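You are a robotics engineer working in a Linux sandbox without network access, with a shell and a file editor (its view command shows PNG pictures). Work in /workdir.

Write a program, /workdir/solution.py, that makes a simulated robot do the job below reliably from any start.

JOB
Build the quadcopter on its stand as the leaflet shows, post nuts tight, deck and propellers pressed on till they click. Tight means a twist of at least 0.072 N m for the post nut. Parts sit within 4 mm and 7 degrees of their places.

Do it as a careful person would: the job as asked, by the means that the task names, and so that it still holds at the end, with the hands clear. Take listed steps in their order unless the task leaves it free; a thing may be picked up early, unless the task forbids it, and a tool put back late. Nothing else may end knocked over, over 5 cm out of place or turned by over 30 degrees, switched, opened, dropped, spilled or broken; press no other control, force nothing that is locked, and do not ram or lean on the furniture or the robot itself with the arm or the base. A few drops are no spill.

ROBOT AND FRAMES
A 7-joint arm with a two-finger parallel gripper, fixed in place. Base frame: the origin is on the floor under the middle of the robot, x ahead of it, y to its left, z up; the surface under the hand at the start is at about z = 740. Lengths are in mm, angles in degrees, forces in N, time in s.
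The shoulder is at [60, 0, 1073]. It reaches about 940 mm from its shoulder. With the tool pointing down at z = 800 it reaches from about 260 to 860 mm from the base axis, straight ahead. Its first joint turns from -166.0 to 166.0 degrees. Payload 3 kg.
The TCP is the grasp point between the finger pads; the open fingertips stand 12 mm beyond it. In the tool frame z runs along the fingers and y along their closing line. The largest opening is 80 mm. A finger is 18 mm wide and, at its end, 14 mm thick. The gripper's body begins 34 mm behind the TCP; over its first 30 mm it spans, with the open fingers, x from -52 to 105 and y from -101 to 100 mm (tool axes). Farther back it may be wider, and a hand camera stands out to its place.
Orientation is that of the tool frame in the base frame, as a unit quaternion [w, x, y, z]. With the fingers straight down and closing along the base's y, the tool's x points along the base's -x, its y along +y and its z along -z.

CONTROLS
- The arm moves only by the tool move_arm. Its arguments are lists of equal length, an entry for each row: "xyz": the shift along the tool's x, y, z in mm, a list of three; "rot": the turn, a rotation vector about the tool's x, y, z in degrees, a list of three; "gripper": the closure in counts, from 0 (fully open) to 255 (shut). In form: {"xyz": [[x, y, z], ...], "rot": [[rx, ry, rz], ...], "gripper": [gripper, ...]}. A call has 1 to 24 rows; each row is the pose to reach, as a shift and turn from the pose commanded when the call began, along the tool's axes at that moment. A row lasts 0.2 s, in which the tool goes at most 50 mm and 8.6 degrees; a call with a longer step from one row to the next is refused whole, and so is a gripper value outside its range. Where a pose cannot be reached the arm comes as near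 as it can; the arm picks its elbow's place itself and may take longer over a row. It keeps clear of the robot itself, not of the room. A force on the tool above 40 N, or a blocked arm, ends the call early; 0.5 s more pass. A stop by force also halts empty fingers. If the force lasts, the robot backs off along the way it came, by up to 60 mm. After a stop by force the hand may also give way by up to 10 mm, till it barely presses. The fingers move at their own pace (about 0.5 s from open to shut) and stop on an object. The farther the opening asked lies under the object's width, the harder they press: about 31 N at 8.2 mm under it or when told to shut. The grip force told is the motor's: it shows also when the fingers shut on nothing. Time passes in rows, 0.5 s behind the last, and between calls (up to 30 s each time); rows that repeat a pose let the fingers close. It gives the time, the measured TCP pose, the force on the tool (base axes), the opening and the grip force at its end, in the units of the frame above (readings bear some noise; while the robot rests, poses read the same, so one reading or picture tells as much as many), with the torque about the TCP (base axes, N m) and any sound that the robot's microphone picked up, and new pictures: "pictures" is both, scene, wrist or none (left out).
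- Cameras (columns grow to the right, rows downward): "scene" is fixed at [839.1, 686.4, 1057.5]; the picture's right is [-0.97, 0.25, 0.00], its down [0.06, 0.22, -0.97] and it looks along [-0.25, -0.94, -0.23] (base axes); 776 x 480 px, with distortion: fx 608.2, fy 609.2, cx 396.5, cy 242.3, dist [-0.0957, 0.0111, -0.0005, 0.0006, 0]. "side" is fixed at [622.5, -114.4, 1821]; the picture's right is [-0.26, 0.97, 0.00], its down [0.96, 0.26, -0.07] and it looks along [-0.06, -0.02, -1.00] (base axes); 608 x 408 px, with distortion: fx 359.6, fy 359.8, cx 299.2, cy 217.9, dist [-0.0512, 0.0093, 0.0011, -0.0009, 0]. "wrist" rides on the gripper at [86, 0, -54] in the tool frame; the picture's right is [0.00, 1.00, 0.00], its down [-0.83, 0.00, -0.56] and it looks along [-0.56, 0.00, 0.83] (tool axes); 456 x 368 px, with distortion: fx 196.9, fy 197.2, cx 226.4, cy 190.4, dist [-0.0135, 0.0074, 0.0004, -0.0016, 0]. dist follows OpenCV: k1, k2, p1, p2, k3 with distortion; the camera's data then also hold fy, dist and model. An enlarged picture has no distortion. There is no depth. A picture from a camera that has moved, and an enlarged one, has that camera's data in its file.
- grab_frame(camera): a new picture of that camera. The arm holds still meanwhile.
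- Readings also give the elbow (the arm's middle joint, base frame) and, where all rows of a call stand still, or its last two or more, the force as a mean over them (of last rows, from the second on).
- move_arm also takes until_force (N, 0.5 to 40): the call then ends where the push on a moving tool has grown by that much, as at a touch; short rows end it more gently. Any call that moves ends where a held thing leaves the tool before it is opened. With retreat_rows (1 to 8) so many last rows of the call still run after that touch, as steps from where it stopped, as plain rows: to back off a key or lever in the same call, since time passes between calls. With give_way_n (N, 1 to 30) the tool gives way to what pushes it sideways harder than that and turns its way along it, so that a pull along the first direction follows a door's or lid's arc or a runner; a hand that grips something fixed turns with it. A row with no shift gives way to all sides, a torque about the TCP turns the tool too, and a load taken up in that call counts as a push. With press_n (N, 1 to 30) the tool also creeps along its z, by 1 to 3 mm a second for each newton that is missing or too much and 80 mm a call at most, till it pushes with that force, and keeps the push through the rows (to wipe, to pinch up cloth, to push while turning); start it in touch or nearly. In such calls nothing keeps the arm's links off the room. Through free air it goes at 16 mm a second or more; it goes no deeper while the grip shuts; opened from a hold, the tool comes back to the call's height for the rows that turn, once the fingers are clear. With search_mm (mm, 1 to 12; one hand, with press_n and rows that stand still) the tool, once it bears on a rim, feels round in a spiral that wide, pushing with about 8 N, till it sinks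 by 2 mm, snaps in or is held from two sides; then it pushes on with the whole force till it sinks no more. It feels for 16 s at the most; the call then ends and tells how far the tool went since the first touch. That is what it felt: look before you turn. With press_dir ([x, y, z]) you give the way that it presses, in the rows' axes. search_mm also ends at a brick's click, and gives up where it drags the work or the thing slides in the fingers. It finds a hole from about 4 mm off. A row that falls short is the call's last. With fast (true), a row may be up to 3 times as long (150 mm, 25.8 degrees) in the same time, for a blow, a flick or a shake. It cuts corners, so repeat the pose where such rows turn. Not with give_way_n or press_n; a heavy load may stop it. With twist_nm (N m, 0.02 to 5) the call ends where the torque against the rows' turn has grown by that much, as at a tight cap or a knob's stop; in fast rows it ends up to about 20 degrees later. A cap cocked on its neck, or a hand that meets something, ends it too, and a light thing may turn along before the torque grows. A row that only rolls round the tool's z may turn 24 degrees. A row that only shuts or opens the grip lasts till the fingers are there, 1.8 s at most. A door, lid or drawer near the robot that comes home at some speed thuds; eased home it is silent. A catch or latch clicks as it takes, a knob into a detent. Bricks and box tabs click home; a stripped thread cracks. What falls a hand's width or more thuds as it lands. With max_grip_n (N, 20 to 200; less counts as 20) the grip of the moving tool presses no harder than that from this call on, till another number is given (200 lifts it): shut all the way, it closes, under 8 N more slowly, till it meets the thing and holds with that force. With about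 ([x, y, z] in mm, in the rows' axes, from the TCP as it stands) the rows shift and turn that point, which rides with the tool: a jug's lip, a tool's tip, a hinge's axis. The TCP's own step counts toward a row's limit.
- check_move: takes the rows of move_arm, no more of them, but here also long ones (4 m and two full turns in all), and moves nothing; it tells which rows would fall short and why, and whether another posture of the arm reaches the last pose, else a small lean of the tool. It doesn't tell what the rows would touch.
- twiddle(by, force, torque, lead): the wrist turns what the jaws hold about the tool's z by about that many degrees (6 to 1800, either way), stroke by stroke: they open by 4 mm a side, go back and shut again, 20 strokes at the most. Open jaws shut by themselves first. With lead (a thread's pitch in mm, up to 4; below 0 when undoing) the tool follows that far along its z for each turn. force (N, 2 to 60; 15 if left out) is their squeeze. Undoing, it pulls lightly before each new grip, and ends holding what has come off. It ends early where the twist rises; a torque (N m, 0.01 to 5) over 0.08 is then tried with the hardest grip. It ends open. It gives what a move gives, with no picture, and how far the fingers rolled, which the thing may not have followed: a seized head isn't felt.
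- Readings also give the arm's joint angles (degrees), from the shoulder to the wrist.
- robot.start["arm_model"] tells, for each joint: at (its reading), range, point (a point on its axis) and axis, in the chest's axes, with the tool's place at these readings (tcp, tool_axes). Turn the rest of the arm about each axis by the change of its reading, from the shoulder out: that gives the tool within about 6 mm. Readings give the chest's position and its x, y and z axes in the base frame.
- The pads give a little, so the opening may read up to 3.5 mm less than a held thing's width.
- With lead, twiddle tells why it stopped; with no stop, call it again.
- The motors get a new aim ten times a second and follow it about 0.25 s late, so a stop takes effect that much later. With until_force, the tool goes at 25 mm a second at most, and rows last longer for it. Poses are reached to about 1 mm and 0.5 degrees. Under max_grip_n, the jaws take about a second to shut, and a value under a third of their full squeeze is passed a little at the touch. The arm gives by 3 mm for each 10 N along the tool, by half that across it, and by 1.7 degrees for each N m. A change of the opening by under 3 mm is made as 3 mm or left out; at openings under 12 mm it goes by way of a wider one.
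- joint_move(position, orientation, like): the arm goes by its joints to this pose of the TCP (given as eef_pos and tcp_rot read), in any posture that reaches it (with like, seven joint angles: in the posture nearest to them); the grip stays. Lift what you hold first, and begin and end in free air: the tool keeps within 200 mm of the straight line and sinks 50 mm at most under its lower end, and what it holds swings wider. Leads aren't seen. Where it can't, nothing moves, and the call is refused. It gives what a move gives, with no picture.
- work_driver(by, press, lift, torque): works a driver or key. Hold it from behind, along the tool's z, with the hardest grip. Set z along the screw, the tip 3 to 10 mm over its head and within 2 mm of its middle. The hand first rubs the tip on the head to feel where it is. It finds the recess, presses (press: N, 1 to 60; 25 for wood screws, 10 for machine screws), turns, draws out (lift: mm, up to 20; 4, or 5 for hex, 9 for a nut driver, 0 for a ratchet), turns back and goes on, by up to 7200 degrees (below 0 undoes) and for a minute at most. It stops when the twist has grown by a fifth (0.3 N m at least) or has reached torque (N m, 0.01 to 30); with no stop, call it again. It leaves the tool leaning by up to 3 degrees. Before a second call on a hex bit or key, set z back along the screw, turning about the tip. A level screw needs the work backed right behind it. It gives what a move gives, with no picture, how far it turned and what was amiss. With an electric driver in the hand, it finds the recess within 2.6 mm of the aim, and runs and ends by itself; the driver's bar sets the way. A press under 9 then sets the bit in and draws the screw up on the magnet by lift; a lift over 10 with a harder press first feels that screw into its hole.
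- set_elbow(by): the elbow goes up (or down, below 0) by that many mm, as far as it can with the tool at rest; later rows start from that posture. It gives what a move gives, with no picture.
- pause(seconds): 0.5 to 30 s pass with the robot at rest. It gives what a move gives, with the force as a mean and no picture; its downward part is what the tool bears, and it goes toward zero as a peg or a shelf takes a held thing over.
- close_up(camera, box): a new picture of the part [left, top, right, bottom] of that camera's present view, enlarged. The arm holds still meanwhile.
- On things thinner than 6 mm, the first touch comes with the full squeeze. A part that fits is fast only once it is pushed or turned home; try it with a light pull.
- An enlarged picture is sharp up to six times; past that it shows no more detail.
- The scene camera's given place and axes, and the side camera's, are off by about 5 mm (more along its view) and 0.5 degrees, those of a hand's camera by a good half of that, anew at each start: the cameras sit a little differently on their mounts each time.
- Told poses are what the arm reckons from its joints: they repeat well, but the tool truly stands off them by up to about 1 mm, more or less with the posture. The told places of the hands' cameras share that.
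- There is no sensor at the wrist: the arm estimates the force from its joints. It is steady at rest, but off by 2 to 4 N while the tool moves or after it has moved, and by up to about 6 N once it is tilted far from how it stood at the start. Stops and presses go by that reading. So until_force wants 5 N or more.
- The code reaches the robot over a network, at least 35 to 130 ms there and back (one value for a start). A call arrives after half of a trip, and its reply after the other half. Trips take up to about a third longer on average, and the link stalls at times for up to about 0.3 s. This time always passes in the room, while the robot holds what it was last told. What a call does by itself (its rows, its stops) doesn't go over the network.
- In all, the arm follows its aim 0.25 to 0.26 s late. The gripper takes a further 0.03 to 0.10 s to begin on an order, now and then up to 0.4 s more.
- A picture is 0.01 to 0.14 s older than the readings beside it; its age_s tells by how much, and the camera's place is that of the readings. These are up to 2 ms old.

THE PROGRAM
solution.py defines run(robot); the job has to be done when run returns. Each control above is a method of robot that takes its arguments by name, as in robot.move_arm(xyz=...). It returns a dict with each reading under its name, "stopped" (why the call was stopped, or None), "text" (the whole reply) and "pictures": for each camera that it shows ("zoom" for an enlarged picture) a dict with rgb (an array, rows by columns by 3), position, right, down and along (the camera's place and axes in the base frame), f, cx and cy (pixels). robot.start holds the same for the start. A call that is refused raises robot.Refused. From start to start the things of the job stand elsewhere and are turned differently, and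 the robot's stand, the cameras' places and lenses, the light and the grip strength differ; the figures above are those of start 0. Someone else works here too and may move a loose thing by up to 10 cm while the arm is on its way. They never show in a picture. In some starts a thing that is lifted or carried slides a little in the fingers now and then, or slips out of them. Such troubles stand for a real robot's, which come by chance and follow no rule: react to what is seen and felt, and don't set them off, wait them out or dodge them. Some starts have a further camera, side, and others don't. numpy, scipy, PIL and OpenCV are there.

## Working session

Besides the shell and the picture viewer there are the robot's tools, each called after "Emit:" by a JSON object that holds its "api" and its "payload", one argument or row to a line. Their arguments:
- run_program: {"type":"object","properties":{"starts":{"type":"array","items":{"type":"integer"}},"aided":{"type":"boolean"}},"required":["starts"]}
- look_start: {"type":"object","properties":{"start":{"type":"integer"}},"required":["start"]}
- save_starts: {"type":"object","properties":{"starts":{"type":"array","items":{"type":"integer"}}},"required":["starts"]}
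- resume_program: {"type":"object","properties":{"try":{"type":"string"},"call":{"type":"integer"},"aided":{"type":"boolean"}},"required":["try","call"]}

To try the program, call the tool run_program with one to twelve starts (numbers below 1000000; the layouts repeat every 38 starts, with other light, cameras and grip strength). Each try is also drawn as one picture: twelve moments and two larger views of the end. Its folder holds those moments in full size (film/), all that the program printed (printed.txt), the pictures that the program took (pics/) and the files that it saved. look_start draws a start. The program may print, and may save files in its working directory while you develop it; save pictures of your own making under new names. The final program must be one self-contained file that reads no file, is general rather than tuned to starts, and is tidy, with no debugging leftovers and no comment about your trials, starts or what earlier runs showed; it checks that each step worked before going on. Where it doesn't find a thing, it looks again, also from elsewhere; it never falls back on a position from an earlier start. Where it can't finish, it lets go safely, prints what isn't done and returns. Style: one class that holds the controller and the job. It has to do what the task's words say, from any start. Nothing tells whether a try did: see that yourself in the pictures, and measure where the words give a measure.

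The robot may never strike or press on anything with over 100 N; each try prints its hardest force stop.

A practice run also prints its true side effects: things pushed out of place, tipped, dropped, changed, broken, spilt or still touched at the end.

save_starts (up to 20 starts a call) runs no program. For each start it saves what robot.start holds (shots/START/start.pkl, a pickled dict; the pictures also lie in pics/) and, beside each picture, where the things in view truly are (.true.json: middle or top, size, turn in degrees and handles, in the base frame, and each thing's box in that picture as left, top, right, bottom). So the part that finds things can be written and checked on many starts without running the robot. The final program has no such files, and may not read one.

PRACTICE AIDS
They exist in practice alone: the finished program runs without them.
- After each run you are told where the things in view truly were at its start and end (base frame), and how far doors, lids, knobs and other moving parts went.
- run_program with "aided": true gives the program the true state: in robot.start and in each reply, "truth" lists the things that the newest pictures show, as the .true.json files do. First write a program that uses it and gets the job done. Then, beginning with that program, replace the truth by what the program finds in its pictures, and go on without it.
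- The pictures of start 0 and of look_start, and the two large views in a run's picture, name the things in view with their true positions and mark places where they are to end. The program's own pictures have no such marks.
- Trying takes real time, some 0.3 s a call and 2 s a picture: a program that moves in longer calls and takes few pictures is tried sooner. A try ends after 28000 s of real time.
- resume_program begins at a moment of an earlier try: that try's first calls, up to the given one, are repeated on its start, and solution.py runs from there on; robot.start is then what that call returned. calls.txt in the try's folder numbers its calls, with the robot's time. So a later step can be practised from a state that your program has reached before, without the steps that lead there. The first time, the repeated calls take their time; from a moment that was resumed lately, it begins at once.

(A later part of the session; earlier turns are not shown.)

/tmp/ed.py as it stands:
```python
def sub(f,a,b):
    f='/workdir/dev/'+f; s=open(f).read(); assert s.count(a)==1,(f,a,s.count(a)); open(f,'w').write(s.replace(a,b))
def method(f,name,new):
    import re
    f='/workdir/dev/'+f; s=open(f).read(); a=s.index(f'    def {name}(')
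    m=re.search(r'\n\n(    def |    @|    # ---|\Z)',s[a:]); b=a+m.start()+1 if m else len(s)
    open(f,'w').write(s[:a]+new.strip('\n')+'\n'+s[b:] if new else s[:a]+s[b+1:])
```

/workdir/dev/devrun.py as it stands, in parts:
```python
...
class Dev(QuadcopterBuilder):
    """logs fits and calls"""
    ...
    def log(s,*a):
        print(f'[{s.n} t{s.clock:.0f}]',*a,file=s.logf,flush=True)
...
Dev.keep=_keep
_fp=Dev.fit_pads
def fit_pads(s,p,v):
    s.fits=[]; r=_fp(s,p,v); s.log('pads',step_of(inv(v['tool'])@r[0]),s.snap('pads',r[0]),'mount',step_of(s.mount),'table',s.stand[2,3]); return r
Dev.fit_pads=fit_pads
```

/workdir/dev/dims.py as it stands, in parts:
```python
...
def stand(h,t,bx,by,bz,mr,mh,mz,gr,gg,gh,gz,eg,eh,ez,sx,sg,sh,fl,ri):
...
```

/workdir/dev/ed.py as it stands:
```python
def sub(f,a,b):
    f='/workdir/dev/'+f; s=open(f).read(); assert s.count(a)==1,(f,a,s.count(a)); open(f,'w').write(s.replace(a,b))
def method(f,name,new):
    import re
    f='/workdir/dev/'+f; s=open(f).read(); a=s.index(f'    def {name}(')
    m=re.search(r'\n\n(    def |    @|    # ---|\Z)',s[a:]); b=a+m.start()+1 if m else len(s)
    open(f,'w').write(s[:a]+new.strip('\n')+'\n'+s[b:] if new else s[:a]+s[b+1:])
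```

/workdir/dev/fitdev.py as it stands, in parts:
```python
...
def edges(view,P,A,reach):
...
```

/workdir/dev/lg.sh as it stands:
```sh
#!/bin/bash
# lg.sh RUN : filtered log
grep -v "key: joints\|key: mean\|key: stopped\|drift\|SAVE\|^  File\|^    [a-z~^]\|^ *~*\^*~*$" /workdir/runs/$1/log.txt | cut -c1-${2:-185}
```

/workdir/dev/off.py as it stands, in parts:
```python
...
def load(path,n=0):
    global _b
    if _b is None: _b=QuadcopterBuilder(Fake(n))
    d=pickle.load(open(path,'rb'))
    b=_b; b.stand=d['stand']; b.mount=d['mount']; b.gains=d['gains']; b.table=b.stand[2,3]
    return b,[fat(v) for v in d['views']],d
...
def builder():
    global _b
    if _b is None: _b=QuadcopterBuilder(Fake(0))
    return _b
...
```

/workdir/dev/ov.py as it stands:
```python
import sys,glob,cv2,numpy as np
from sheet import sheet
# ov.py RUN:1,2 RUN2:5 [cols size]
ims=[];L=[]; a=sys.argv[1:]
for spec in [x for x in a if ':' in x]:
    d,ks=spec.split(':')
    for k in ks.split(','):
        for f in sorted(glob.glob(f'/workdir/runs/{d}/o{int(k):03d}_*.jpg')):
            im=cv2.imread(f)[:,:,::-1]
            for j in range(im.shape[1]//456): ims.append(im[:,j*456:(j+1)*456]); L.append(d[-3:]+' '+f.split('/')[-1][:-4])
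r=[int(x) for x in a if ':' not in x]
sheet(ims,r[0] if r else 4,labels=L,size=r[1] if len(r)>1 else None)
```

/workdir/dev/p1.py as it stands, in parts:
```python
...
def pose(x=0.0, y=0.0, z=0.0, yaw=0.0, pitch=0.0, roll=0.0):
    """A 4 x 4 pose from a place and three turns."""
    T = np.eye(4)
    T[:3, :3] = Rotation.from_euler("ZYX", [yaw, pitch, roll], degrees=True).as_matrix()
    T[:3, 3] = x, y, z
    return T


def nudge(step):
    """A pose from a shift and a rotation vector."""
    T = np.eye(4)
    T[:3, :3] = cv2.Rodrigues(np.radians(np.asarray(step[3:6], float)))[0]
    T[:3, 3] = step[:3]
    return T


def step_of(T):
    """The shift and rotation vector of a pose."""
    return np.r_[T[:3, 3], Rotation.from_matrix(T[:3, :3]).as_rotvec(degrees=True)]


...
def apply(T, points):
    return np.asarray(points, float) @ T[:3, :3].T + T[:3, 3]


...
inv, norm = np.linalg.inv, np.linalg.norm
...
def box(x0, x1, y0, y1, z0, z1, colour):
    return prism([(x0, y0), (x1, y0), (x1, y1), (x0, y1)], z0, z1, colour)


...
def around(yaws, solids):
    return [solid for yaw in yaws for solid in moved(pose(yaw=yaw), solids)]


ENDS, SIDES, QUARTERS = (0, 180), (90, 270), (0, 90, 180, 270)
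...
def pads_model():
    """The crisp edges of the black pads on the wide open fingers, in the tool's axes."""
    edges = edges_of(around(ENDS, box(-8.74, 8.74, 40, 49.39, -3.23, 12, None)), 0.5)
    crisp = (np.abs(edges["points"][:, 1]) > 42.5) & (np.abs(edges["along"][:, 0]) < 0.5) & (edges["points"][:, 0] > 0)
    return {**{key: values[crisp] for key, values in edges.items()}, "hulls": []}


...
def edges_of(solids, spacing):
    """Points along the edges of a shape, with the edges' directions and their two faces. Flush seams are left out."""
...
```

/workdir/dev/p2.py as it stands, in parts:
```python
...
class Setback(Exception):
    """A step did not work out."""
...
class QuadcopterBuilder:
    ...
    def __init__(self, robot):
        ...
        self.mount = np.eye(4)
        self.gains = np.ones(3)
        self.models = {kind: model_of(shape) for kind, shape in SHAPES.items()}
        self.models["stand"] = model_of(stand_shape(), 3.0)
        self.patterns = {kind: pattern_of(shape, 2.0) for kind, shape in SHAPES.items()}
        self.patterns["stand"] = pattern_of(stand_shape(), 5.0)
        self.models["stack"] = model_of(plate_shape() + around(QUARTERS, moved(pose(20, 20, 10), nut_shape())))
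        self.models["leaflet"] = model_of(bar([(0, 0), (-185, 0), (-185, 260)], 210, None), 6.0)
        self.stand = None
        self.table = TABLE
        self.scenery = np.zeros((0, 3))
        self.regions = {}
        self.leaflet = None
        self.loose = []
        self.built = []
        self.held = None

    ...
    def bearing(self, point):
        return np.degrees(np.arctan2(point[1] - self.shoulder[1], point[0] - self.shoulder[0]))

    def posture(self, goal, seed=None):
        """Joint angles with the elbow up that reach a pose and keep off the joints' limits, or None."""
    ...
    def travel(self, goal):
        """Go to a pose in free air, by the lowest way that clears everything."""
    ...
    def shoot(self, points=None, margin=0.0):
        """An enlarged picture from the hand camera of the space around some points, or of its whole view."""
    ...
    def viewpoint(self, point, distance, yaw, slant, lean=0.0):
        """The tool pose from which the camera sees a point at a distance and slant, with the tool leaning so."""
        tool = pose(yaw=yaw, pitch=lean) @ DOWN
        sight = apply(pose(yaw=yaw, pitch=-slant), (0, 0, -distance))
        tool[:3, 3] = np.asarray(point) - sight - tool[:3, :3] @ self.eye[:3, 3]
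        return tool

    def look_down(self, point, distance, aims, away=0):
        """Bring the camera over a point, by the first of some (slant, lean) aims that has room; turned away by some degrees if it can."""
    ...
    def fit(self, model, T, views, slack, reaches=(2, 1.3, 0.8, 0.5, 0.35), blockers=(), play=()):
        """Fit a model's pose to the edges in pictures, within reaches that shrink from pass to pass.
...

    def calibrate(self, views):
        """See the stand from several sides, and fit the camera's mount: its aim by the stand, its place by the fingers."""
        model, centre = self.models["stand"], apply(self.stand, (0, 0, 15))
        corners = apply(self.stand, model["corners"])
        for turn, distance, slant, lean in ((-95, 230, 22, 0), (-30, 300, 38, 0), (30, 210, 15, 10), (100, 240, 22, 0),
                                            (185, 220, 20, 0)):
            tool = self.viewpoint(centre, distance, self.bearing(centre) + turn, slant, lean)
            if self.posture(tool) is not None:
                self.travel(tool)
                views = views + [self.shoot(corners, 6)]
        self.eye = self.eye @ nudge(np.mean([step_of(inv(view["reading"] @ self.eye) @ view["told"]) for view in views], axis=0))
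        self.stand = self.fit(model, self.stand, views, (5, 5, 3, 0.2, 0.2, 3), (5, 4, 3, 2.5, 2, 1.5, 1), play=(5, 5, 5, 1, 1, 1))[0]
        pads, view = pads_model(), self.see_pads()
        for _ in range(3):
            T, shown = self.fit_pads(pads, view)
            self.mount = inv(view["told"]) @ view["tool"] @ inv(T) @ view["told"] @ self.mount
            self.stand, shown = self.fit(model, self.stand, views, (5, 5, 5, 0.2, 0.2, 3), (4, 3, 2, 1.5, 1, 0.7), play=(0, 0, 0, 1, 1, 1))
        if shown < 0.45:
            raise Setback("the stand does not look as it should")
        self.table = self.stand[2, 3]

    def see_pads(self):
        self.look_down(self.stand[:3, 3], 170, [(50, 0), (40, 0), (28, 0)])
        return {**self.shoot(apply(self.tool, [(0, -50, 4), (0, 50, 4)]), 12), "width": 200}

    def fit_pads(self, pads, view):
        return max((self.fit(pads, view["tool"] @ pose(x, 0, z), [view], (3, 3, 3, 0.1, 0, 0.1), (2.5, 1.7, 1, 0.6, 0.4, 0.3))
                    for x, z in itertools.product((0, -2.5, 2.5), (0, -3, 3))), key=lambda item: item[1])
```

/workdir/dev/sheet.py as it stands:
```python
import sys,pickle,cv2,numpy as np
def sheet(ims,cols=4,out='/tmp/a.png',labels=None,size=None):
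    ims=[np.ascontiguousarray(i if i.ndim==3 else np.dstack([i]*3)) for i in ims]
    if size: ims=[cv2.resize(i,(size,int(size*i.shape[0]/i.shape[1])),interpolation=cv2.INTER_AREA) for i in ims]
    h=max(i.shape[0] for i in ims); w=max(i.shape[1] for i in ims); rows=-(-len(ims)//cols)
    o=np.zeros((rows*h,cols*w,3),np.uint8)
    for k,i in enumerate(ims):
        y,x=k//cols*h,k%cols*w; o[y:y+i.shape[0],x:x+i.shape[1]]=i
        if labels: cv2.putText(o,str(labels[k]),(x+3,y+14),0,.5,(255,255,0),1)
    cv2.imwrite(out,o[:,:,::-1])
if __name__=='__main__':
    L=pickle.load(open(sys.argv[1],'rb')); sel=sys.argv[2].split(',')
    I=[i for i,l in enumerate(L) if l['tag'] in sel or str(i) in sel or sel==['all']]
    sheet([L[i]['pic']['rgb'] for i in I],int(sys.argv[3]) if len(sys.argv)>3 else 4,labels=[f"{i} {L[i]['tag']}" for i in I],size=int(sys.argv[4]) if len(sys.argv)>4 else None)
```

Emit:
{"api": "run_program", "payload": {
  "starts": [0,1,2,3,5,6,8,9,10,11]
}}

```text
start 0: the program ran to its end; ended at 58 s after 52 calls; force stops 0; side effects: none; picture: runs/013_start0/film.png
truly, at the start (base frame, mm): frame plate middle [934.0, -111.0, 749.0], turned -45.0 degrees; red motor arm middle [806.0, 75.0, 755.0], turned 43.0 degrees; red motor arm middle [604.0, 51.0, 755.0], turned 28.0 degrees; black motor arm middle [755.0, 119.0, 755.0], turned -137.0 degrees; black motor arm middle [727.0, -58.0, 755.0], turned 130.0 degrees; power board middle [478.0, -332.0, 752.0], turned -138.0 degrees; autopilot board middle [404.0, -392.0, 753.0], turned -56.0 degrees; flight camera middle [685.0, -231.0, 751.0], turned -16.0 degrees; small battery middle [436.0, -249.0, 753.0], turned -135.0 degrees; post nut middle [241.0, -345.0,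 747.0], turned 19.0 degrees; post nut middle [442.0, -194.0, 747.0], turned 142.0 degrees; post nut middle [428.0, -51.0, 747.0], turned -59.0 degrees; post nut middle [603.0, -266.0, 749.0], turned -73.0 degrees; battery deck middle [352.0, -478.0, 748.0], turned -143.0 degrees; orange propeller middle [245.0, -289.0, 747.0], turned 44.0 degrees; white propeller middle [205.0, -267.0, 747.0], turned -125.0 degrees
truly, at the end (base frame, mm): frame plate middle [934.0, -111.0, 749.0], turned -45.0 degrees; red motor arm middle [806.0, 75.0, 755.0], turned 43.0 degrees; red motor arm middle [604.0, 51.0, 755.0], turned 28.0 degrees; black motor arm middle [755.0, 119.0, 755.0], turned -137.0 degrees; black motor arm middle [727.0, -58.0, 755.0], turned 130.0 degrees; power board middle [478.0, -332.0, 752.0], turned -138.0 degrees; autopilot board middle [404.0, -392.0, 753.0], turned -56.0 degrees; flight camera middle [685.0, -231.0, 751.0], turned -16.0 degrees; small battery middle [436.0, -249.0, 753.0], turned -135.0 degrees; post nut middle [241.0, -345.0, 747.0], turned 19.0 degrees; post nut middle [442.0, -194.0, 747.0], turned 142.0 degrees; post nut middle [428.0, -51.0, 747.0], turned -59.0 degrees; post nut middle [603.0, -266.0, 749.0], turned -73.0 degrees; battery deck middle [352.0, -478.0, 748.0], turned -143.0 degrees; orange propeller middle [245.0, -289.0, 747.0], turned 44.0 degrees; white propeller middle [205.0, -267.0, 747.0], turned -125.0 degrees

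start 1: the program ran to its end; ended at 60 s after 53 calls; force stops 0; side effects: none; picture: runs/013_start1/film.png
truly, at the start (base frame, mm): frame plate middle [582.0, 570.0, 755.0], turned 66.0 degrees; red motor arm middle [367.0, 367.0, 755.0], turned 32.0 degrees; red motor arm middle [298.0, 533.0, 755.0], turned 93.0 degrees; black motor arm middle [402.0, 493.0, 755.0], turned 75.0 degrees; black motor arm middle [496.0, 430.0, 755.0], turned 118.0 degrees; power board middle [513.0, 50.0, 752.0], turned -90.0 degrees; autopilot board middle [510.0, -44.0, 753.0], turned 1.0 degrees; flight camera middle [625.0, 412.0, 751.0], turned -52.0 degrees; small battery middle [702.0, -12.0, 753.0], turned -6.0 degrees; post nut middle [311.0, -198.0, 747.0], turned -61.0 degrees; post nut middle [344.0, -35.0, 747.0], turned 22.0 degrees; post nut middle [299.0, 289.0, 747.0], turned -163.0 degrees; post nut middle [303.0, 201.0, 747.0], turned 64.0 degrees; battery deck middle [586.0, -139.0, 748.0], turned -96.0 degrees; orange propeller middle [333.0, 77.0, 747.0], turned -178.0 degrees; white propeller middle [289.0, -21.0, 747.0], turned -75.0 degrees
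truly, at the end (base frame, mm): frame plate middle [582.0, 570.0, 755.0], turned 66.0 degrees; red motor arm middle [367.0, 367.0, 755.0], turned 32.0 degrees; red motor arm middle [298.0, 533.0, 755.0], turned 93.0 degrees; black motor arm middle [402.0, 493.0, 755.0], turned 75.0 degrees; black motor arm middle [496.0, 430.0, 755.0], turned 118.0 degrees; power board middle [513.0, 50.0, 752.0], turned -90.0 degrees; autopilot board middle [510.0, -44.0, 753.0], turned 1.0 degrees; flight camera middle [625.0, 412.0, 751.0], turned -52.0 degrees; small battery middle [702.0, -12.0, 753.0], turned -6.0 degrees; post nut middle [311.0, -198.0, 747.0], turned -61.0 degrees; post nut middle [344.0, -35.0, 747.0], turned 22.0 degrees; post nut middle [299.0, 289.0, 747.0], turned -163.0 degrees; post nut middle [303.0, 201.0, 747.0], turned 64.0 degrees; battery deck middle [586.0, -139.0, 748.0], turned -96.0 degrees; orange propeller middle [333.0, 77.0, 747.0], turned -178.0 degrees; white propeller middle [289.0, -21.0, 747.0], turned -75.0 degrees

start 2: the program ran to its end; ended at 60 s after 51 calls; force stops 0; side effects: none; picture: runs/013_start2/film.png
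truly, at the start (base frame, mm): frame plate middle [586.0, 405.0, 759.0], turned 26.0 degrees; red motor arm middle [391.0, 467.0, 755.0], turned -100.0 degrees; red motor arm middle [307.0, 467.0, 755.0], turned 91.0 degrees; black motor arm middle [530.0, 299.0, 755.0], turned 4.0 degrees; black motor arm middle [345.0, 233.0, 755.0], turned 67.0 degrees; power board middle [513.0, -50.0, 752.0], turned -90.0 degrees; autopilot board middle [513.0, -135.0, 753.0], turned 0.0 degrees; flight camera middle [639.0, 136.0, 751.0], turned -54.0 degrees; small battery middle [590.0, -71.0, 753.0], turned -40.0 degrees; post nut middle [449.0, -76.0, 747.0], turned -11.0 degrees; post nut middle [449.0, 21.0, 747.0], turned -91.0 degrees; post nut middle [370.0, -55.0, 747.0], turned 59.0 degrees; post nut middle [729.0, -146.0, 747.0], turned -25.0 degrees; battery deck middle [606.0, -202.0, 748.0], turned -111.0 degrees; orange propeller middle [315.0, 22.0, 747.0], turned -80.0 degrees; white propeller middle [288.0, -130.0, 747.0], turned -86.0 degrees
truly, at the end (base frame, mm): frame plate middle [586.0, 405.0, 759.0], turned 26.0 degrees; red motor arm middle [391.0, 467.0, 755.0], turned -100.0 degrees; red motor arm middle [307.0, 467.0, 755.0], turned 91.0 degrees; black motor arm middle [530.0, 299.0, 755.0], turned 4.0 degrees; black motor arm middle [345.0, 233.0, 755.0], turned 67.0 degrees; power board middle [513.0, -50.0, 752.0], turned -90.0 degrees; autopilot board middle [513.0, -135.0, 753.0], turned 0.0 degrees; flight camera middle [639.0, 136.0, 751.0], turned -54.0 degrees; small battery middle [590.0, -71.0, 753.0], turned -40.0 degrees; post nut middle [449.0, -76.0, 747.0], turned -11.0 degrees; post nut middle [449.0, 21.0, 747.0],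 turned -91.0 degrees; post nut middle [370.0, -55.0, 747.0], turned 59.0 degrees; post nut middle [729.0, -146.0, 747.0], turned -25.0 degrees; battery deck middle [606.0, -202.0, 748.0], turned -111.0 degrees; orange propeller middle [315.0, 22.0, 747.0], turned -80.0 degrees; white propeller middle [288.0, -130.0, 747.0], turned -86.0 degrees

start 3: the program ran to its end; ended at 58 s after 50 calls; force stops 0; side effects: none; picture: runs/013_start3/film.png
truly, at the start (base frame, mm): frame plate middle [754.0, 546.0, 758.0], turned 27.0 degrees; red motor arm middle [581.0, 504.0, 755.0], turned 117.0 degrees; red motor arm middle [496.0, 503.0, 755.0], turned 107.0 degrees; black motor arm middle [669.0, 647.0, 755.0], turned -176.0 degrees; black motor arm middle [739.0, 383.0, 755.0], turned -70.0 degrees; power board middle [654.0, 94.0, 752.0], turned -86.0 degrees; autopilot board middle [663.0, 15.0, 753.0], turned 0.0 degrees; flight camera middle [662.0, 161.0, 751.0], turned -88.0 degrees; small battery middle [743.0, 139.0, 753.0], turned 27.0 degrees; post nut middle [556.0, 415.0, 747.0], turned 23.0 degrees; post nut middle [600.0, 174.0, 747.0], turned -16.0 degrees; post nut middle [728.0, -4.0, 747.0], turned -39.0 degrees; post nut middle [747.0, 237.0, 747.0], turned 15.0 degrees; battery deck middle [676.0, -94.0, 748.0], turned -95.0 degrees; orange propeller middle [447.0, 200.0, 747.0], turned 162.0 degrees; white propeller middle [481.0, 48.0, 747.0], turned 91.0 degrees
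truly, at the end (base frame, mm): frame plate middle [754.0, 546.0, 758.0], turned 27.0 degrees; red motor arm middle [581.0, 504.0, 755.0], turned 117.0 degrees; red motor arm middle [496.0, 503.0, 755.0], turned 107.0 degrees; black motor arm middle [669.0, 647.0, 755.0], turned -176.0 degrees; black motor arm middle [739.0, 383.0, 755.0], turned -70.0 degrees; power board middle [654.0, 94.0, 752.0], turned -86.0 degrees; autopilot board middle [663.0, 15.0, 753.0], turned 0.0 degrees; flight camera middle [662.0, 161.0, 751.0], turned -88.0 degrees; small battery middle [743.0, 139.0, 753.0], turned 27.0 degrees; post nut middle [556.0, 415.0, 747.0], turned 23.0 degrees; post nut middle [600.0, 174.0, 747.0], turned -16.0 degrees; post nut middle [728.0, -4.0, 747.0], turned -39.0 degrees; post nut middle [747.0, 237.0, 747.0], turned 15.0 degrees; battery deck middle [676.0, -94.0, 748.0], turned -95.0 degrees; orange propeller middle [447.0, 200.0, 747.0], turned 162.0 degrees; white propeller middle [481.0, 48.0, 747.0], turned 91.0 degrees

start 5: the program ran to its end; ended at 58 s after 51 calls; force stops 0; side effects: none; picture: runs/013_start5/film.png
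truly, at the start (base frame, mm): frame plate middle [625.0, 563.0, 755.0], turned -21.0 degrees; red motor arm middle [423.0, 391.0, 755.0], turned 2.0 degrees; red motor arm middle [308.0, 344.0, 755.0], turned 100.0 degrees; black motor arm middle [348.0, 483.0, 755.0], turned 4.0 degrees; black motor arm middle [531.0, 399.0, 755.0], turned 102.0 degrees; power board middle [518.0, 45.0, 752.0], turned -98.0 degrees; autopilot board middle [519.0, -30.0, 753.0], turned -2.0 degrees; flight camera middle [611.0, -44.0, 751.0], turned -53.0 degrees; small battery middle [681.0, -86.0, 753.0], turned 34.0 degrees; post nut middle [299.0, 196.0, 747.0], turned -161.0 degrees; post nut middle [320.0, -200.0, 747.0], turned 134.0 degrees; post nut middle [448.0, -163.0, 747.0], turned 125.0 degrees; post nut middle [652.0, -148.0, 747.0], turned 106.0 degrees; battery deck middle [528.0, -138.0, 748.0], turned -91.0 degrees; orange propeller middle [387.0, 81.0, 747.0], turned 1.0 degrees; white propeller middle [322.0, -46.0, 747.0], turned -69.0 degrees
truly, at the end (base frame, mm): frame plate middle [625.0, 563.0, 755.0], turned -21.0 degrees; red motor arm middle [423.0, 391.0, 755.0], turned 2.0 degrees; red motor arm middle [308.0, 344.0, 755.0], turned 100.0 degrees; black motor arm middle [348.0, 483.0, 755.0], turned 4.0 degrees; black motor arm middle [531.0, 399.0, 755.0], turned 102.0 degrees; power board middle [518.0, 45.0, 752.0], turned -98.0 degrees; autopilot board middle [519.0, -30.0, 753.0], turned -2.0 degrees; flight camera middle [611.0, -44.0, 751.0], turned -53.0 degrees; small battery middle [681.0, -86.0, 753.0], turned 34.0 degrees; post nut middle [299.0, 196.0, 747.0], turned -161.0 degrees; post nut middle [320.0, -200.0, 747.0],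 turned 134.0 degrees; post nut middle [448.0, -163.0, 747.0], turned 125.0 degrees; post nut middle [652.0, -148.0, 747.0], turned 106.0 degrees; battery deck middle [528.0, -138.0, 748.0], turned -91.0 degrees; orange propeller middle [387.0, 81.0, 747.0], turned 1.0 degrees; white propeller middle [322.0, -46.0, 747.0], turned -69.0 degrees

start 6: the program ran to its end; ended at 68 s after 53 calls; force stops 0; side effects: none; picture: runs/013_start6/film.png
truly, at the start (base frame, mm): frame plate middle [600.0, 653.0, 756.0], turned -21.0 degrees; red motor arm middle [499.0, 536.0, 755.0], turned 78.0 degrees; red motor arm middle [347.0, 548.0, 755.0], turned 89.0 degrees; black motor arm middle [412.0, 641.0, 755.0], turned -76.0 degrees; black motor arm middle [665.0, 475.0, 755.0], turned -9.0 degrees; power board middle [568.0, 152.0, 752.0], turned -89.0 degrees; autopilot board middle [563.0, 65.0, 753.0], turned 0.0 degrees; flight camera middle [633.0, 177.0, 751.0], turned 151.0 degrees; small battery middle [670.0, 51.0, 753.0], turned -104.0 degrees; post nut middle [392.0, 443.0, 747.0], turned -16.0 degrees; post nut middle [665.0, 284.0, 747.0], turned -20.0 degrees; post nut middle [422.0, 144.0, 747.0], turned -157.0 degrees; post nut middle [686.0, 332.0, 747.0], turned -12.0 degrees; battery deck middle [668.0, -29.0, 748.0], turned -70.0 degrees; orange propeller middle [340.0, 63.0, 747.0], turned -91.0 degrees; white propeller middle [477.0, 226.0, 750.0], turned -8.0 degrees
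truly, at the end (base frame, mm): frame plate middle [600.0, 653.0, 756.0], turned -21.0 degrees; red motor arm middle [499.0, 536.0, 755.0], turned 78.0 degrees; red motor arm middle [347.0, 548.0, 755.0], turned 89.0 degrees; black motor arm middle [412.0, 641.0, 755.0], turned -76.0 degrees; black motor arm middle [665.0, 475.0, 755.0], turned -9.0 degrees; power board middle [568.0, 152.0, 752.0], turned -89.0 degrees; autopilot board middle [563.0, 65.0, 753.0], turned 0.0 degrees; flight camera middle [633.0, 177.0, 751.0], turned 151.0 degrees; small battery middle [670.0, 51.0, 753.0], turned -104.0 degrees; post nut middle [392.0, 443.0, 747.0], turned -16.0 degrees; post nut middle [665.0, 284.0, 747.0], turned -20.0 degrees; post nut middle [422.0, 144.0, 747.0], turned -157.0 degrees; post nut middle [686.0, 332.0, 747.0], turned -12.0 degrees; battery deck middle [668.0, -29.0, 748.0], turned -70.0 degrees; orange propeller middle [340.0, 63.0, 747.0], turned -91.0 degrees; white propeller middle [477.0, 226.0, 750.0], turned -8.0 degrees

start 8: the program ran to its end; ended at 63 s after 53 calls; force stops 0; side effects: none; picture: runs/013_start8/film.png
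truly, at the start (base frame, mm): frame plate middle [795.0, -10.0, 758.0], turned 126.0 degrees; red motor arm middle [734.0, 131.0, 755.0], turned -34.0 degrees; red motor arm middle [543.0, -16.0, 755.0], turned -53.0 degrees; black motor arm middle [607.0, 62.0, 755.0], turned 22.0 degrees; black motor arm middle [678.0, -7.0, 755.0], turned 55.0 degrees; power board middle [403.0, -325.0, 752.0], turned -129.0 degrees; autopilot board middle [340.0, -396.0, 753.0], turned -48.0 degrees; flight camera middle [572.0, -248.0, 751.0], turned 25.0 degrees; small battery middle [499.0, -567.0, 753.0], turned -108.0 degrees; post nut middle [498.0, -349.0, 747.0], turned 14.0 degrees; post nut middle [325.0, -186.0, 747.0], turned -9.0 degrees; post nut middle [643.0, -270.0, 747.0], turned 90.0 degrees; post nut middle [404.0, -87.0, 747.0], turned -154.0 degrees; battery deck middle [298.0, -490.0, 748.0], turned 21.0 degrees; orange propeller middle [229.0, -338.0, 747.0], turned 173.0 degrees; white propeller middle [388.0, -39.0, 747.0], turned -145.0 degrees
truly, at the end (base frame, mm): frame plate middle [795.0, -10.0, 758.0], turned 126.0 degrees; red motor arm middle [734.0, 131.0, 755.0], turned -34.0 degrees; red motor arm middle [543.0, -16.0, 755.0], turned -53.0 degrees; black motor arm middle [607.0, 62.0, 755.0], turned 22.0 degrees; black motor arm middle [678.0, -7.0, 755.0], turned 55.0 degrees; power board middle [403.0, -325.0, 752.0], turned -129.0 degrees; autopilot board middle [340.0, -396.0, 753.0], turned -48.0 degrees; flight camera middle [572.0, -248.0, 751.0], turned 25.0 degrees; small battery middle [499.0, -567.0, 753.0], turned -108.0 degrees; post nut middle [498.0, -349.0, 747.0], turned 14.0 degrees; post nut middle [325.0,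 -186.0, 747.0], turned -9.0 degrees; post nut middle [643.0, -270.0, 747.0], turned 90.0 degrees; post nut middle [404.0, -87.0, 747.0], turned -154.0 degrees; battery deck middle [298.0, -490.0, 748.0], turned 21.0 degrees; orange propeller middle [229.0, -338.0, 747.0], turned 173.0 degrees; white propeller middle [388.0, -39.0, 747.0], turned -145.0 degrees

start 9: the program ran to its end; ended at 58 s after 51 calls; force stops 0; side effects: none; picture: runs/013_start9/film.png
truly, at the start (base frame, mm): frame plate middle [272.0, 765.0, 759.0], turned 50.0 degrees; red motor arm middle [133.0, 695.0, 755.0], turned 137.0 degrees; red motor arm middle [31.0, 600.0, 755.0], turned 121.0 degrees; black motor arm middle [137.0, 617.0, 755.0], turned -50.0 degrees; black motor arm middle [181.0, 728.0, 755.0], turned 131.0 degrees; power board middle [504.0, 433.0, 752.0], turned -45.0 degrees; autopilot board middle [564.0, 367.0, 753.0], turned 40.0 degrees; flight camera middle [405.0, 410.0, 751.0], turned -77.0 degrees; small battery middle [683.0, 499.0, 753.0], turned 67.0 degrees; post nut middle [347.0, 375.0, 748.0], turned -46.0 degrees; post nut middle [245.0, 450.0, 747.0], turned -45.0 degrees; post nut middle [588.0, 448.0, 747.0], turned 161.0 degrees; post nut middle [350.0, 268.0, 747.0], turned -8.0 degrees; battery deck middle [629.0, 308.0, 748.0], turned -83.0 degrees; orange propeller middle [203.0, 418.0, 747.0], turned -31.0 degrees; white propeller middle [425.0, 267.0, 747.0], turned 123.0 degrees
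truly, at the end (base frame, mm): frame plate middle [272.0, 765.0, 759.0], turned 50.0 degrees; red motor arm middle [133.0, 695.0, 755.0], turned 137.0 degrees; red motor arm middle [31.0, 600.0, 755.0], turned 121.0 degrees; black motor arm middle [137.0, 617.0, 755.0], turned -50.0 degrees; black motor arm middle [181.0, 728.0, 755.0], turned 131.0 degrees; power board middle [504.0, 433.0, 752.0], turned -45.0 degrees; autopilot board middle [564.0, 367.0, 753.0], turned 40.0 degrees; flight camera middle [405.0, 410.0, 751.0], turned -77.0 degrees; small battery middle [683.0, 499.0, 753.0], turned 67.0 degrees; post nut middle [347.0, 375.0, 748.0], turned -46.0 degrees; post nut middle [245.0, 450.0, 747.0], turned -45.0 degrees; post nut middle [588.0, 448.0, 747.0], turned 161.0 degrees; post nut middle [350.0, 268.0, 747.0], turned -8.0 degrees; battery deck middle [629.0, 308.0, 748.0], turned -83.0 degrees; orange propeller middle [203.0, 418.0, 747.0], turned -31.0 degrees; white propeller middle [425.0, 267.0, 747.0], turned 123.0 degrees

start 10: the program ran to its end; ended at 80 s after 59 calls; force stops 0; side effects: none; picture: runs/013_start10/film.png
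truly, at the start (base frame, mm): frame plate middle [176.0, 768.0, 749.0], turned 34.0 degrees; red motor arm middle [-109.0, 756.0, 755.0], turned 44.0 degrees; red motor arm middle [-27.0, 556.0, 755.0], turned -49.0 degrees; black motor arm middle [-20.0, 696.0, 755.0], turned 112.0 degrees; black motor arm middle [108.0, 673.0, 755.0], turned 44.0 degrees; power board middle [355.0, 432.0, 752.0], turned -39.0 degrees; autopilot board middle [418.0, 372.0, 753.0], turned 29.0 degrees; flight camera middle [316.0, 481.0, 751.0], turned -120.0 degrees; small battery middle [415.0, 563.0, 753.0], turned -130.0 degrees; post nut middle [317.0, 573.0, 747.0], turned 172.0 degrees; post nut middle [281.0, 647.0, 747.0], turned -154.0 degrees; post nut middle [135.0, 629.0, 747.0], turned -109.0 degrees; post nut middle [373.0, 501.0, 747.0], turned 11.0 degrees; battery deck middle [622.0, 504.0, 748.0], turned 141.0 degrees; orange propeller middle [309.0, 352.0, 747.0], turned -23.0 degrees; white propeller middle [302.0, 229.0, 747.0], turned 127.0 degrees
truly, at the end (base frame, mm): frame plate middle [176.0, 768.0, 749.0], turned 34.0 degrees; red motor arm middle [-109.0, 756.0, 755.0], turned 44.0 degrees; red motor arm middle [-27.0, 556.0, 755.0], turned -49.0 degrees; black motor arm middle [-20.0, 696.0, 755.0], turned 112.0 degrees; black motor arm middle [108.0, 673.0, 755.0], turned 44.0 degrees; power board middle [355.0, 432.0, 752.0], turned -39.0 degrees; autopilot board middle [418.0, 372.0, 753.0], turned 29.0 degrees; flight camera middle [316.0, 481.0, 751.0], turned -120.0 degrees; small battery middle [415.0, 563.0, 753.0], turned -130.0 degrees; post nut middle [317.0, 573.0, 747.0], turned 172.0 degrees; post nut middle [281.0, 647.0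, 747.0], turned -154.0 degrees; post nut middle [135.0, 629.0, 747.0], turned -109.0 degrees; post nut middle [373.0, 501.0, 747.0], turned 11.0 degrees; battery deck middle [622.0, 504.0, 748.0], turned 141.0 degrees; orange propeller middle [309.0, 352.0, 747.0], turned -23.0 degrees; white propeller middle [302.0, 229.0, 747.0], turned 127.0 degrees

start 11: the program ran to its end; ended at 59 s after 53 calls; force stops 0; side effects: none; picture: runs/013_start11/film.png
truly, at the start (base frame, mm): frame plate middle [635.0, 399.0, 749.0], turned 167.0 degrees; red motor arm middle [320.0, 350.0, 755.0], turned 61.0 degrees; red motor arm middle [329.0, 598.0, 755.0], turned 84.0 degrees; black motor arm middle [363.0, 485.0, 755.0], turned -8.0 degrees; black motor arm middle [567.0, 611.0, 755.0], turned -163.0 degrees; power board middle [514.0, 107.0, 752.0], turned -92.0 degrees; autopilot board middle [503.0, 12.0, 753.0], turned -8.0 degrees; flight camera middle [477.0, 428.0, 751.0], turned -158.0 degrees; small battery middle [619.0, 69.0, 753.0], turned 129.0 degrees; post nut middle [349.0, 160.0, 747.0], turned -79.0 degrees; post nut middle [324.0, -157.0, 747.0], turned 151.0 degrees; post nut middle [321.0, 245.0, 747.0], turned -93.0 degrees; post nut middle [484.0, 169.0, 747.0], turned -29.0 degrees; battery deck middle [621.0, -19.0, 748.0], turned -115.0 degrees; orange propeller middle [443.0, -11.0, 747.0], turned -88.0 degrees; white propeller middle [337.0, -25.0, 747.0], turned -101.0 degrees
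truly, at the end (base frame, mm): frame plate middle [635.0, 399.0, 749.0], turned 167.0 degrees; red motor arm middle [320.0, 350.0, 755.0], turned 61.0 degrees; red motor arm middle [329.0, 598.0, 755.0], turned 84.0 degrees; black motor arm middle [363.0, 485.0, 755.0], turned -8.0 degrees; black motor arm middle [567.0, 611.0, 755.0], turned -163.0 degrees; power board middle [514.0, 107.0, 752.0], turned -92.0 degrees; autopilot board middle [503.0, 12.0, 753.0], turned -8.0 degrees; flight camera middle [477.0, 428.0, 751.0], turned -158.0 degrees; small battery middle [619.0, 69.0, 753.0], turned 129.0 degrees; post nut middle [349.0, 160.0, 747.0], turned -79.0 degrees; post nut middle [324.0, -157.0, 747.0], turned 151.0 degrees; post nut middle [321.0, 245.0, 747.0], turned -93.0 degrees; post nut middle [484.0, 169.0, 747.0], turned -29.0 degrees; battery deck middle [621.0, -19.0, 748.0], turned -115.0 degrees; orange propeller middle [443.0, -11.0, 747.0], turned -88.0 degrees; white propeller middle [337.0, -25.0, 747.0], turned -101.0 degrees
```

```bash
cd /workdir; for s in 0 1 2 3 5 6 8 9 10 11; do dev/lg.sh 013_start$s | grep -v "^\[1 " | sed -n '1p;3,4p' | sed 's/^\[[0-9 t]*\]//' ; done; dev/py dev/ov.py 013_start0:3 013_start1:3 013_start3:3 013_start5:3 013_start9:3 013_start10:3 3 500
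```

```text
 pads [ 0.22 -0.11 -2.59 -0.01  0.    0.01] shown 0.97 o001 mount [-0.4  -2.69  5.3  -0.14  0.    0.33] table 741.5013565699451
 pads [-0.01  0.   -0.01 -0.   -0.    0.  ] shown 0.97 o003 mount [-0.3  -4.04  7.6  -0.2  -0.01  0.29] table 739.1110888284815
 18 739.1038608523411 [ 86.13  -0.26 -54.08 -26.76 -26.76  87.14]
 pads [ 0.2  -0.26 -2.05 -0.    0.    0.  ] shown 0.97 o001 mount [ 0.7   0.11  4.48 -0.13 -0.13  0.57] table 740.629861219386
 pads [-0.   -0.01  0.   -0.01 -0.    0.  ] shown 0.96 o003 mount [ 0.98 -0.9   6.31 -0.17 -0.17  0.55] table 738.6644191202603
 18 738.6674038757077 [ 86.43  -0.12 -53.93 -26.78 -26.77  86.96]
 pads [ 0.27  0.26 -1.62 -0.01 -0.    0.  ] shown 0.93 o001 mount [ 1.76 -2.32  7.23 -0.24  0.17  0.05] table 740.3424889692438
 pads [ 0.02  0.01  0.02 -0.   -0.    0.  ] shown 0.88 o003 mount [ 1.46 -2.98  8.63 -0.25  0.21  0.08] table 738.9608427288217
 18 738.9749482502774 [ 86.45   0.23 -53.95 -26.81 -26.82  87.09]
 pads [ 0.51 -1.43  1.96  0.    0.   -0.  ] shown 0.69 o001 mount [-0.85 -2.61  2.64 -0.08  0.45  0.03] table 733.1856056518693
 pads [-0.03 -0.07  0.15  0.   -0.    0.  ] shown 0.97 o003 mount [ 2.98 -2.14 -3.61  0.14  0.4  -0.07] table 738.8653237396292
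 18 739.0213833683863 [ 86.19  -0.24 -54.04 -26.8  -26.81  87.11]
 pads [-0.29 -0.19 -2.91 -0.01 -0.    0.01] shown 0.95 o001 mount [-0.42  1.07  0.14 -0.03  0.24  0.01] table 741.0779257051386
 pads [-0.03 -0.01 -0.04 -0.    0.    0.  ] shown 0.95 o003 mount [-0.2  -1.02  2.46 -0.2   0.2  -0.01] table 738.4476059907822
 18 738.4236241587174 [ 86.04  -0.37 -54.12 -26.8  -26.82  87.14]
 pads [-0.19 -0.56 -1.78  0.    0.   -0.  ] shown 0.92 o001 mount [-1.19  2.74 -0.16 -0.2   0.12  0.24] table 740.53918358224
 pads [ 0.01 -0.03 -0.15  0.   -0.   -0.  ] shown 0.91 o003 mount [-0.51  1.39  1.32 -0.32  0.02  0.2 ] table 738.8864999683556
 18 738.7564485621879 [ 86.13  -0.26 -54.06 -26.79 -26.79  87.  ]
 pads [-0.25  0.22 -3.17 -0.01 -0.    0.01] shown 0.95 o001 mount [ 0.72 -0.18  2.34  0.16 -0.34 -0.11] table 741.2368003405415
 pads [-0.03  0.   -0.03 -0.01 -0.    0.01] shown 0.96 o003 mount [ 0.47 -2.39  4.96 -0.   -0.3  -0.08] table 738.2765750876629
 18 738.2573888350959 [ 86.33   0.17 -53.98 -26.85 -26.82  87.01]
 pads [ 0.28 -0.3  -2.56 -0.    0.    0.  ] shown 0.91 o001 mount [-1.35 -0.    3.03  0.05  0.01  0.12] table 740.7516135752552
 pads [-0.   -0.01 -0.    0.   -0.   -0.  ] shown 0.96 o003 mount [-1.03 -1.23  5.33  0.01 -0.03  0.06] table 738.3673134670031
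 18 738.366470066902 [ 86.43   0.01 -54.04 -26.8  -26.79  87.02]
 pads [-0.23 -0.08 -2.18 -0.01 -0.    0.01] shown 0.98 o001 mount [-2.2   1.38  2.44 -0.11 -0.03  0.42] table 740.3499337467155
 pads [-0.02 -0.01 -0.03 -0.01 -0.    0.01] shown 0.98 o003 mount [-2.11 -0.2   4.16 -0.25 -0.05  0.4 ] table 738.424260831609
 18 738.4065561723277 [ 86.12  -0.1  -54.14 -26.8  -26.8   87.06]
 pads [-0.43  0.32 -2.5   0.01  0.   -0.  ] shown 0.94 o001 mount [ 1.02 -1.09 -1.65  0.21 -0.04  0.24] table 740.3322456755449
 pads [-0.05  0.03 -0.01  0.    0.   -0.  ] shown 0.93 o003 mount [ 0.58 -3.12  0.24  0.02  0.04  0.24] table 738.1210086849992
 18 738.118195682415 [ 85.96   0.17 -54.1  -26.83 -26.82  86.99]
```

View /tmp/a.png

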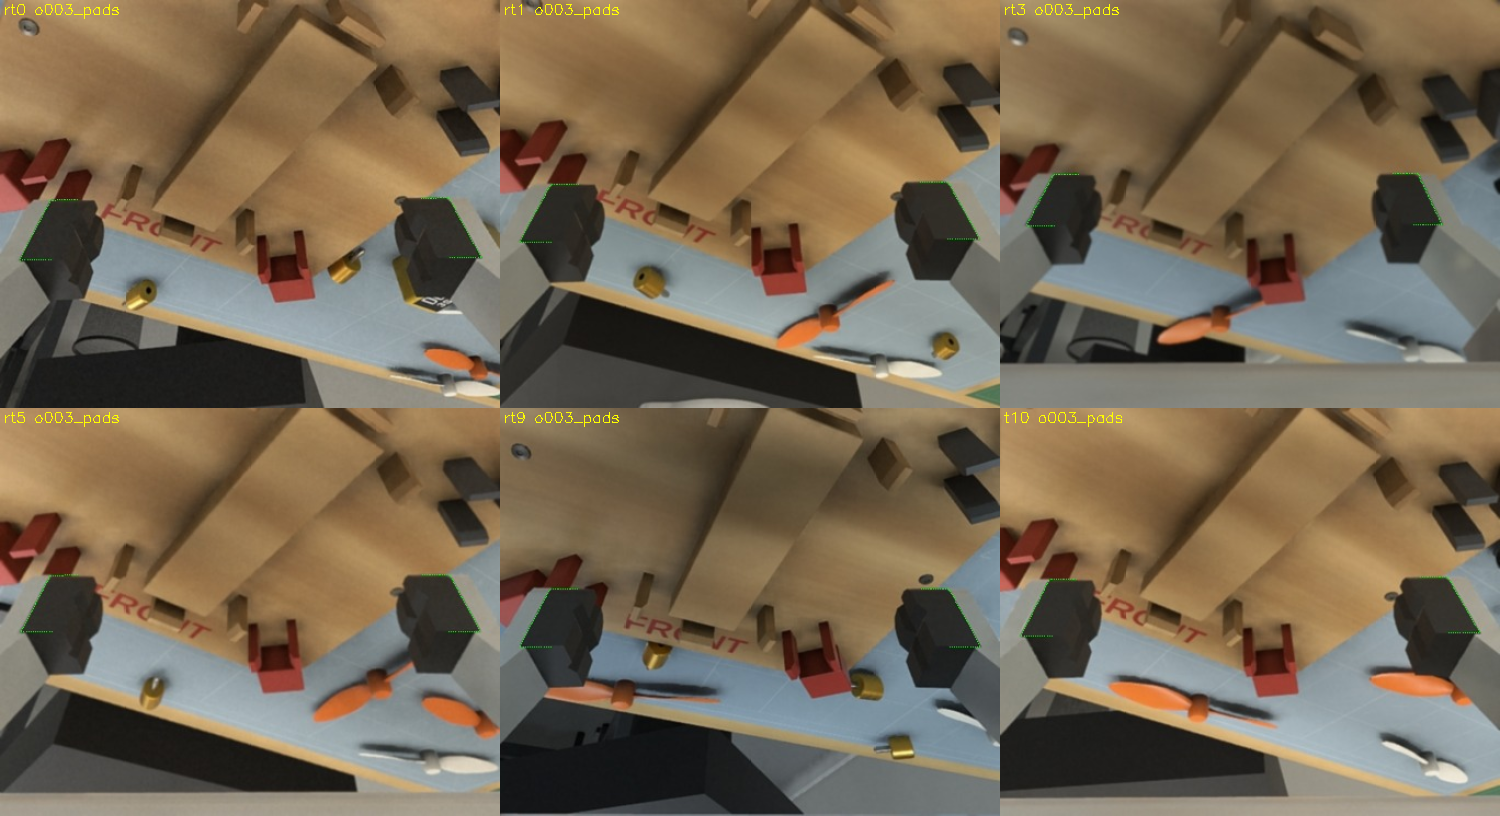

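```bash
cd /workdir/dev; ./py - <<'E'
from ed import *
sub('p1.py','''    edges = edges_of(around(ENDS, box(-8.74, 8.74, 40, 49.39, -3.23, 12, None)), 0.5)
    crisp = (np.abs(edges["points"][:, 1]) > 42.5) & (np.abs(edges["along"][:, 0]) < 0.5) & (edges["points"][:, 0] > 0)
''','''    edges = edges_of(around(ENDS, box(-8.74, 8.74, 40, 49.39, -4.63, 10.6, None)), 0.5)
    x, y = edges["points"][:, 0], np.abs(edges["points"][:, 1])
    crisp = (y > 42) & ((x > 8.7) | (y < 46.5))
''')
method('p2.py','calibrate','''
    def calibrate(self, views):
        """See the stand from several sides, and fit the camera's mount: its aim by the stand, its place by the fingers."""
        model, centre = self.models["stand"], apply(self.stand, (0, 0, 15))
        corners = apply(self.stand, model["corners"])
        for turn, distance, slant, lean in ((-95, 230, 22, 0), (-30, 300, 38, 0), (30, 210, 15, 10), (100, 240, 22, 0),
                                            (185, 220, 20, 0)):
            tool = self.viewpoint(centre, distance, self.bearing(centre) + turn, slant, lean)
            if self.posture(tool) is not None:
                self.travel(tool)
                views = views + [self.shoot(corners, 6)]
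        self.eye = self.eye @ nudge(np.mean([step_of(inv(view["reading"] @ self.eye) @ view["told"]) for view in views], axis=0))
        view = self.see_pads()
        for _ in range(3):
            self.fit_pads(view, [(0, 0, 0)])
            self.stand, shown = self.fit(model, self.stand, views, (5, 5, 5, 0.2, 0.2, 3), (5, 4, 3, 2, 1.5, 1, 0.7),
                                         play=(0, 0, 0, 1, 1, 1))
        if shown < 0.45:
            raise Setback("the stand does not look as it should")
        self.table = self.stand[2, 3]
''')
method('p2.py','see_pads','''
    def see_pads(self):
        """A picture in which the open fingers' pads stand out against the bench, and are found."""
        for away in (0, 90, 180):
            self.look_down(self.stand[:3, 3], 170, [(50, 0), (40, 0), (28, 0)], away)
            view = {**self.shoot(apply(self.tool, [(0, -50, 4), (0, 50, 4)]), 14), "width": 200}
            if self.fit_pads(view, itertools.product((-5, -2.5, 0, 2.5, 5), (-5, -2.5, 0, 2.5, 5), (-8, -4, 0, 4, 8))):
                return view
        raise Setback("the fingers do not show well")
''')
method('p2.py','fit_pads','''
    def fit_pads(self, view, guesses):
        """Shift the camera's mount so that the pads show where they are. Tells whether they were found."""
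        camera = view["told"] @ self.mount
        T, shown = max((self.fit(self.models["pads"], camera @ pose(*guess) @ inv(camera) @ view["tool"], [view],
                                 (3, 3, 3, 0.1, 0, 0.1), (2.5, 1.7, 1, 0.6, 0.4, 0.3)) for guess in guesses), key=lambda item: item[1])
        if shown > 0.75:
            self.mount = inv(view["told"]) @ view["tool"] @ inv(T) @ camera
        return shown > 0.75
''')
sub('p2.py','''        self.stand = None
''','''        self.models["pads"] = pads_model()
        self.stand = None
''')
s=open('devrun.py').read(); s=s[:s.index('_fp=')]+'''_fp=Dev.fit_pads
def fit_pads(s,v,g):
    s.fits=[]; r=_fp(s,v,g); s.log('pads',r,round(max(f[1][1] for f in s.fits),2),'mount',step_of(s.mount),'table',round(s.stand[2,3],2)); return r
Dev.fit_pads=fit_pads
'''; open('devrun.py','w').write(s)
E
./mk.sh; ./py - <<'E'
from off import *
import time
np.set_printoptions(precision=2,suppress=True)
b=builder()
for n in (0,1,2,3,5,6,8,9,10,11):
    v=pickle.load(open(f'../runs/013_start{n}/v.pkl','rb')); st=pickle.load(open(f'../runs/013_start{n}/state_ready.pkl','rb')); v['width']=200
    b.mount=np.eye(4); cam=v['told']; t=time.time()
    R=[b.fit(b.models['pads'],cam@pose(*g)@inv(cam)@v['tool'],[v],(3,3,3,.1,0,.1),(2.5,1.7,1,.6,.4,.3)) for g in itertools.product((-5,-2.5,0,2.5,5),(-5,-2.5,0,2.5,5),(-8,-4,0,4,8))]
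    T,sh=max(R,key=lambda r:r[1]); far=[r[1] for r in R if norm(r[0][:3,3]-T[:3,3])>1]
    print(n,round(sh,2),'hits',len(R)-len(far),'runner-up',round(max(far),2),step_of(inv(cam)@v['tool']@inv(T)@cam),step_of(st['mount']),round(time.time()-t,1))
E
```

```text
0 0.84 hits 8 runner-up 0.69 [-0.64 -2.85  6.18  0.    0.01  0.01] [-0.31 -4.05  7.61 -0.2  -0.01  0.29] 0.4
1 0.75 hits 10 runner-up 0.6 [ 0.12  0.34  4.65 -0.   -0.   -0.  ] [ 0.99 -0.9   6.31 -0.17 -0.17  0.55] 0.4
2 0.89 hits 8 runner-up 0.67 [ 1.74 -1.86  7.29  0.    0.    0.  ] [ 1.45 -2.95  8.62 -0.25  0.21  0.08] 0.4
3 0.97 hits 8 runner-up 0.74 [ 3.9  -1.53 -4.71 -0.    0.   -0.  ] [ 3.05 -2.08 -3.75  0.14  0.39 -0.07] 0.4
5 0.96 hits 10 runner-up 0.74 [0.2  0.04 1.18 0.   0.01 0.01] [-0.18 -1.06  2.48 -0.2   0.19 -0.01] 0.4
6 0.9 hits 6 runner-up 0.7 [-0.65  2.76 -0.09 -0.    0.    0.  ] [-0.49  1.32  1.45 -0.32  0.01  0.19] 0.4
8 0.79 hits 13 runner-up 0.68 [ 0.   -1.76  3.94  0.   -0.   -0.01] [ 0.46 -2.44  4.97 -0.01 -0.3  -0.08] 0.4
9 0.97 hits 10 runner-up 0.76 [-1.14 -0.42  4.05  0.   -0.01 -0.01] [-1.02 -1.24  5.33  0.01 -0.04  0.06] 0.4
10 0.83 hits 11 runner-up 0.75 [-2.59  0.8   3.09 -0.    0.    0.01] [-2.11 -0.24  4.17 -0.25 -0.05  0.4 ] 0.4
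11 0.9 hits 7 runner-up 0.71 [ 0.38 -2.31 -1.03 -0.    0.01  0.01] [ 0.55 -3.17  0.22  0.01  0.05  0.24] 0.4
```

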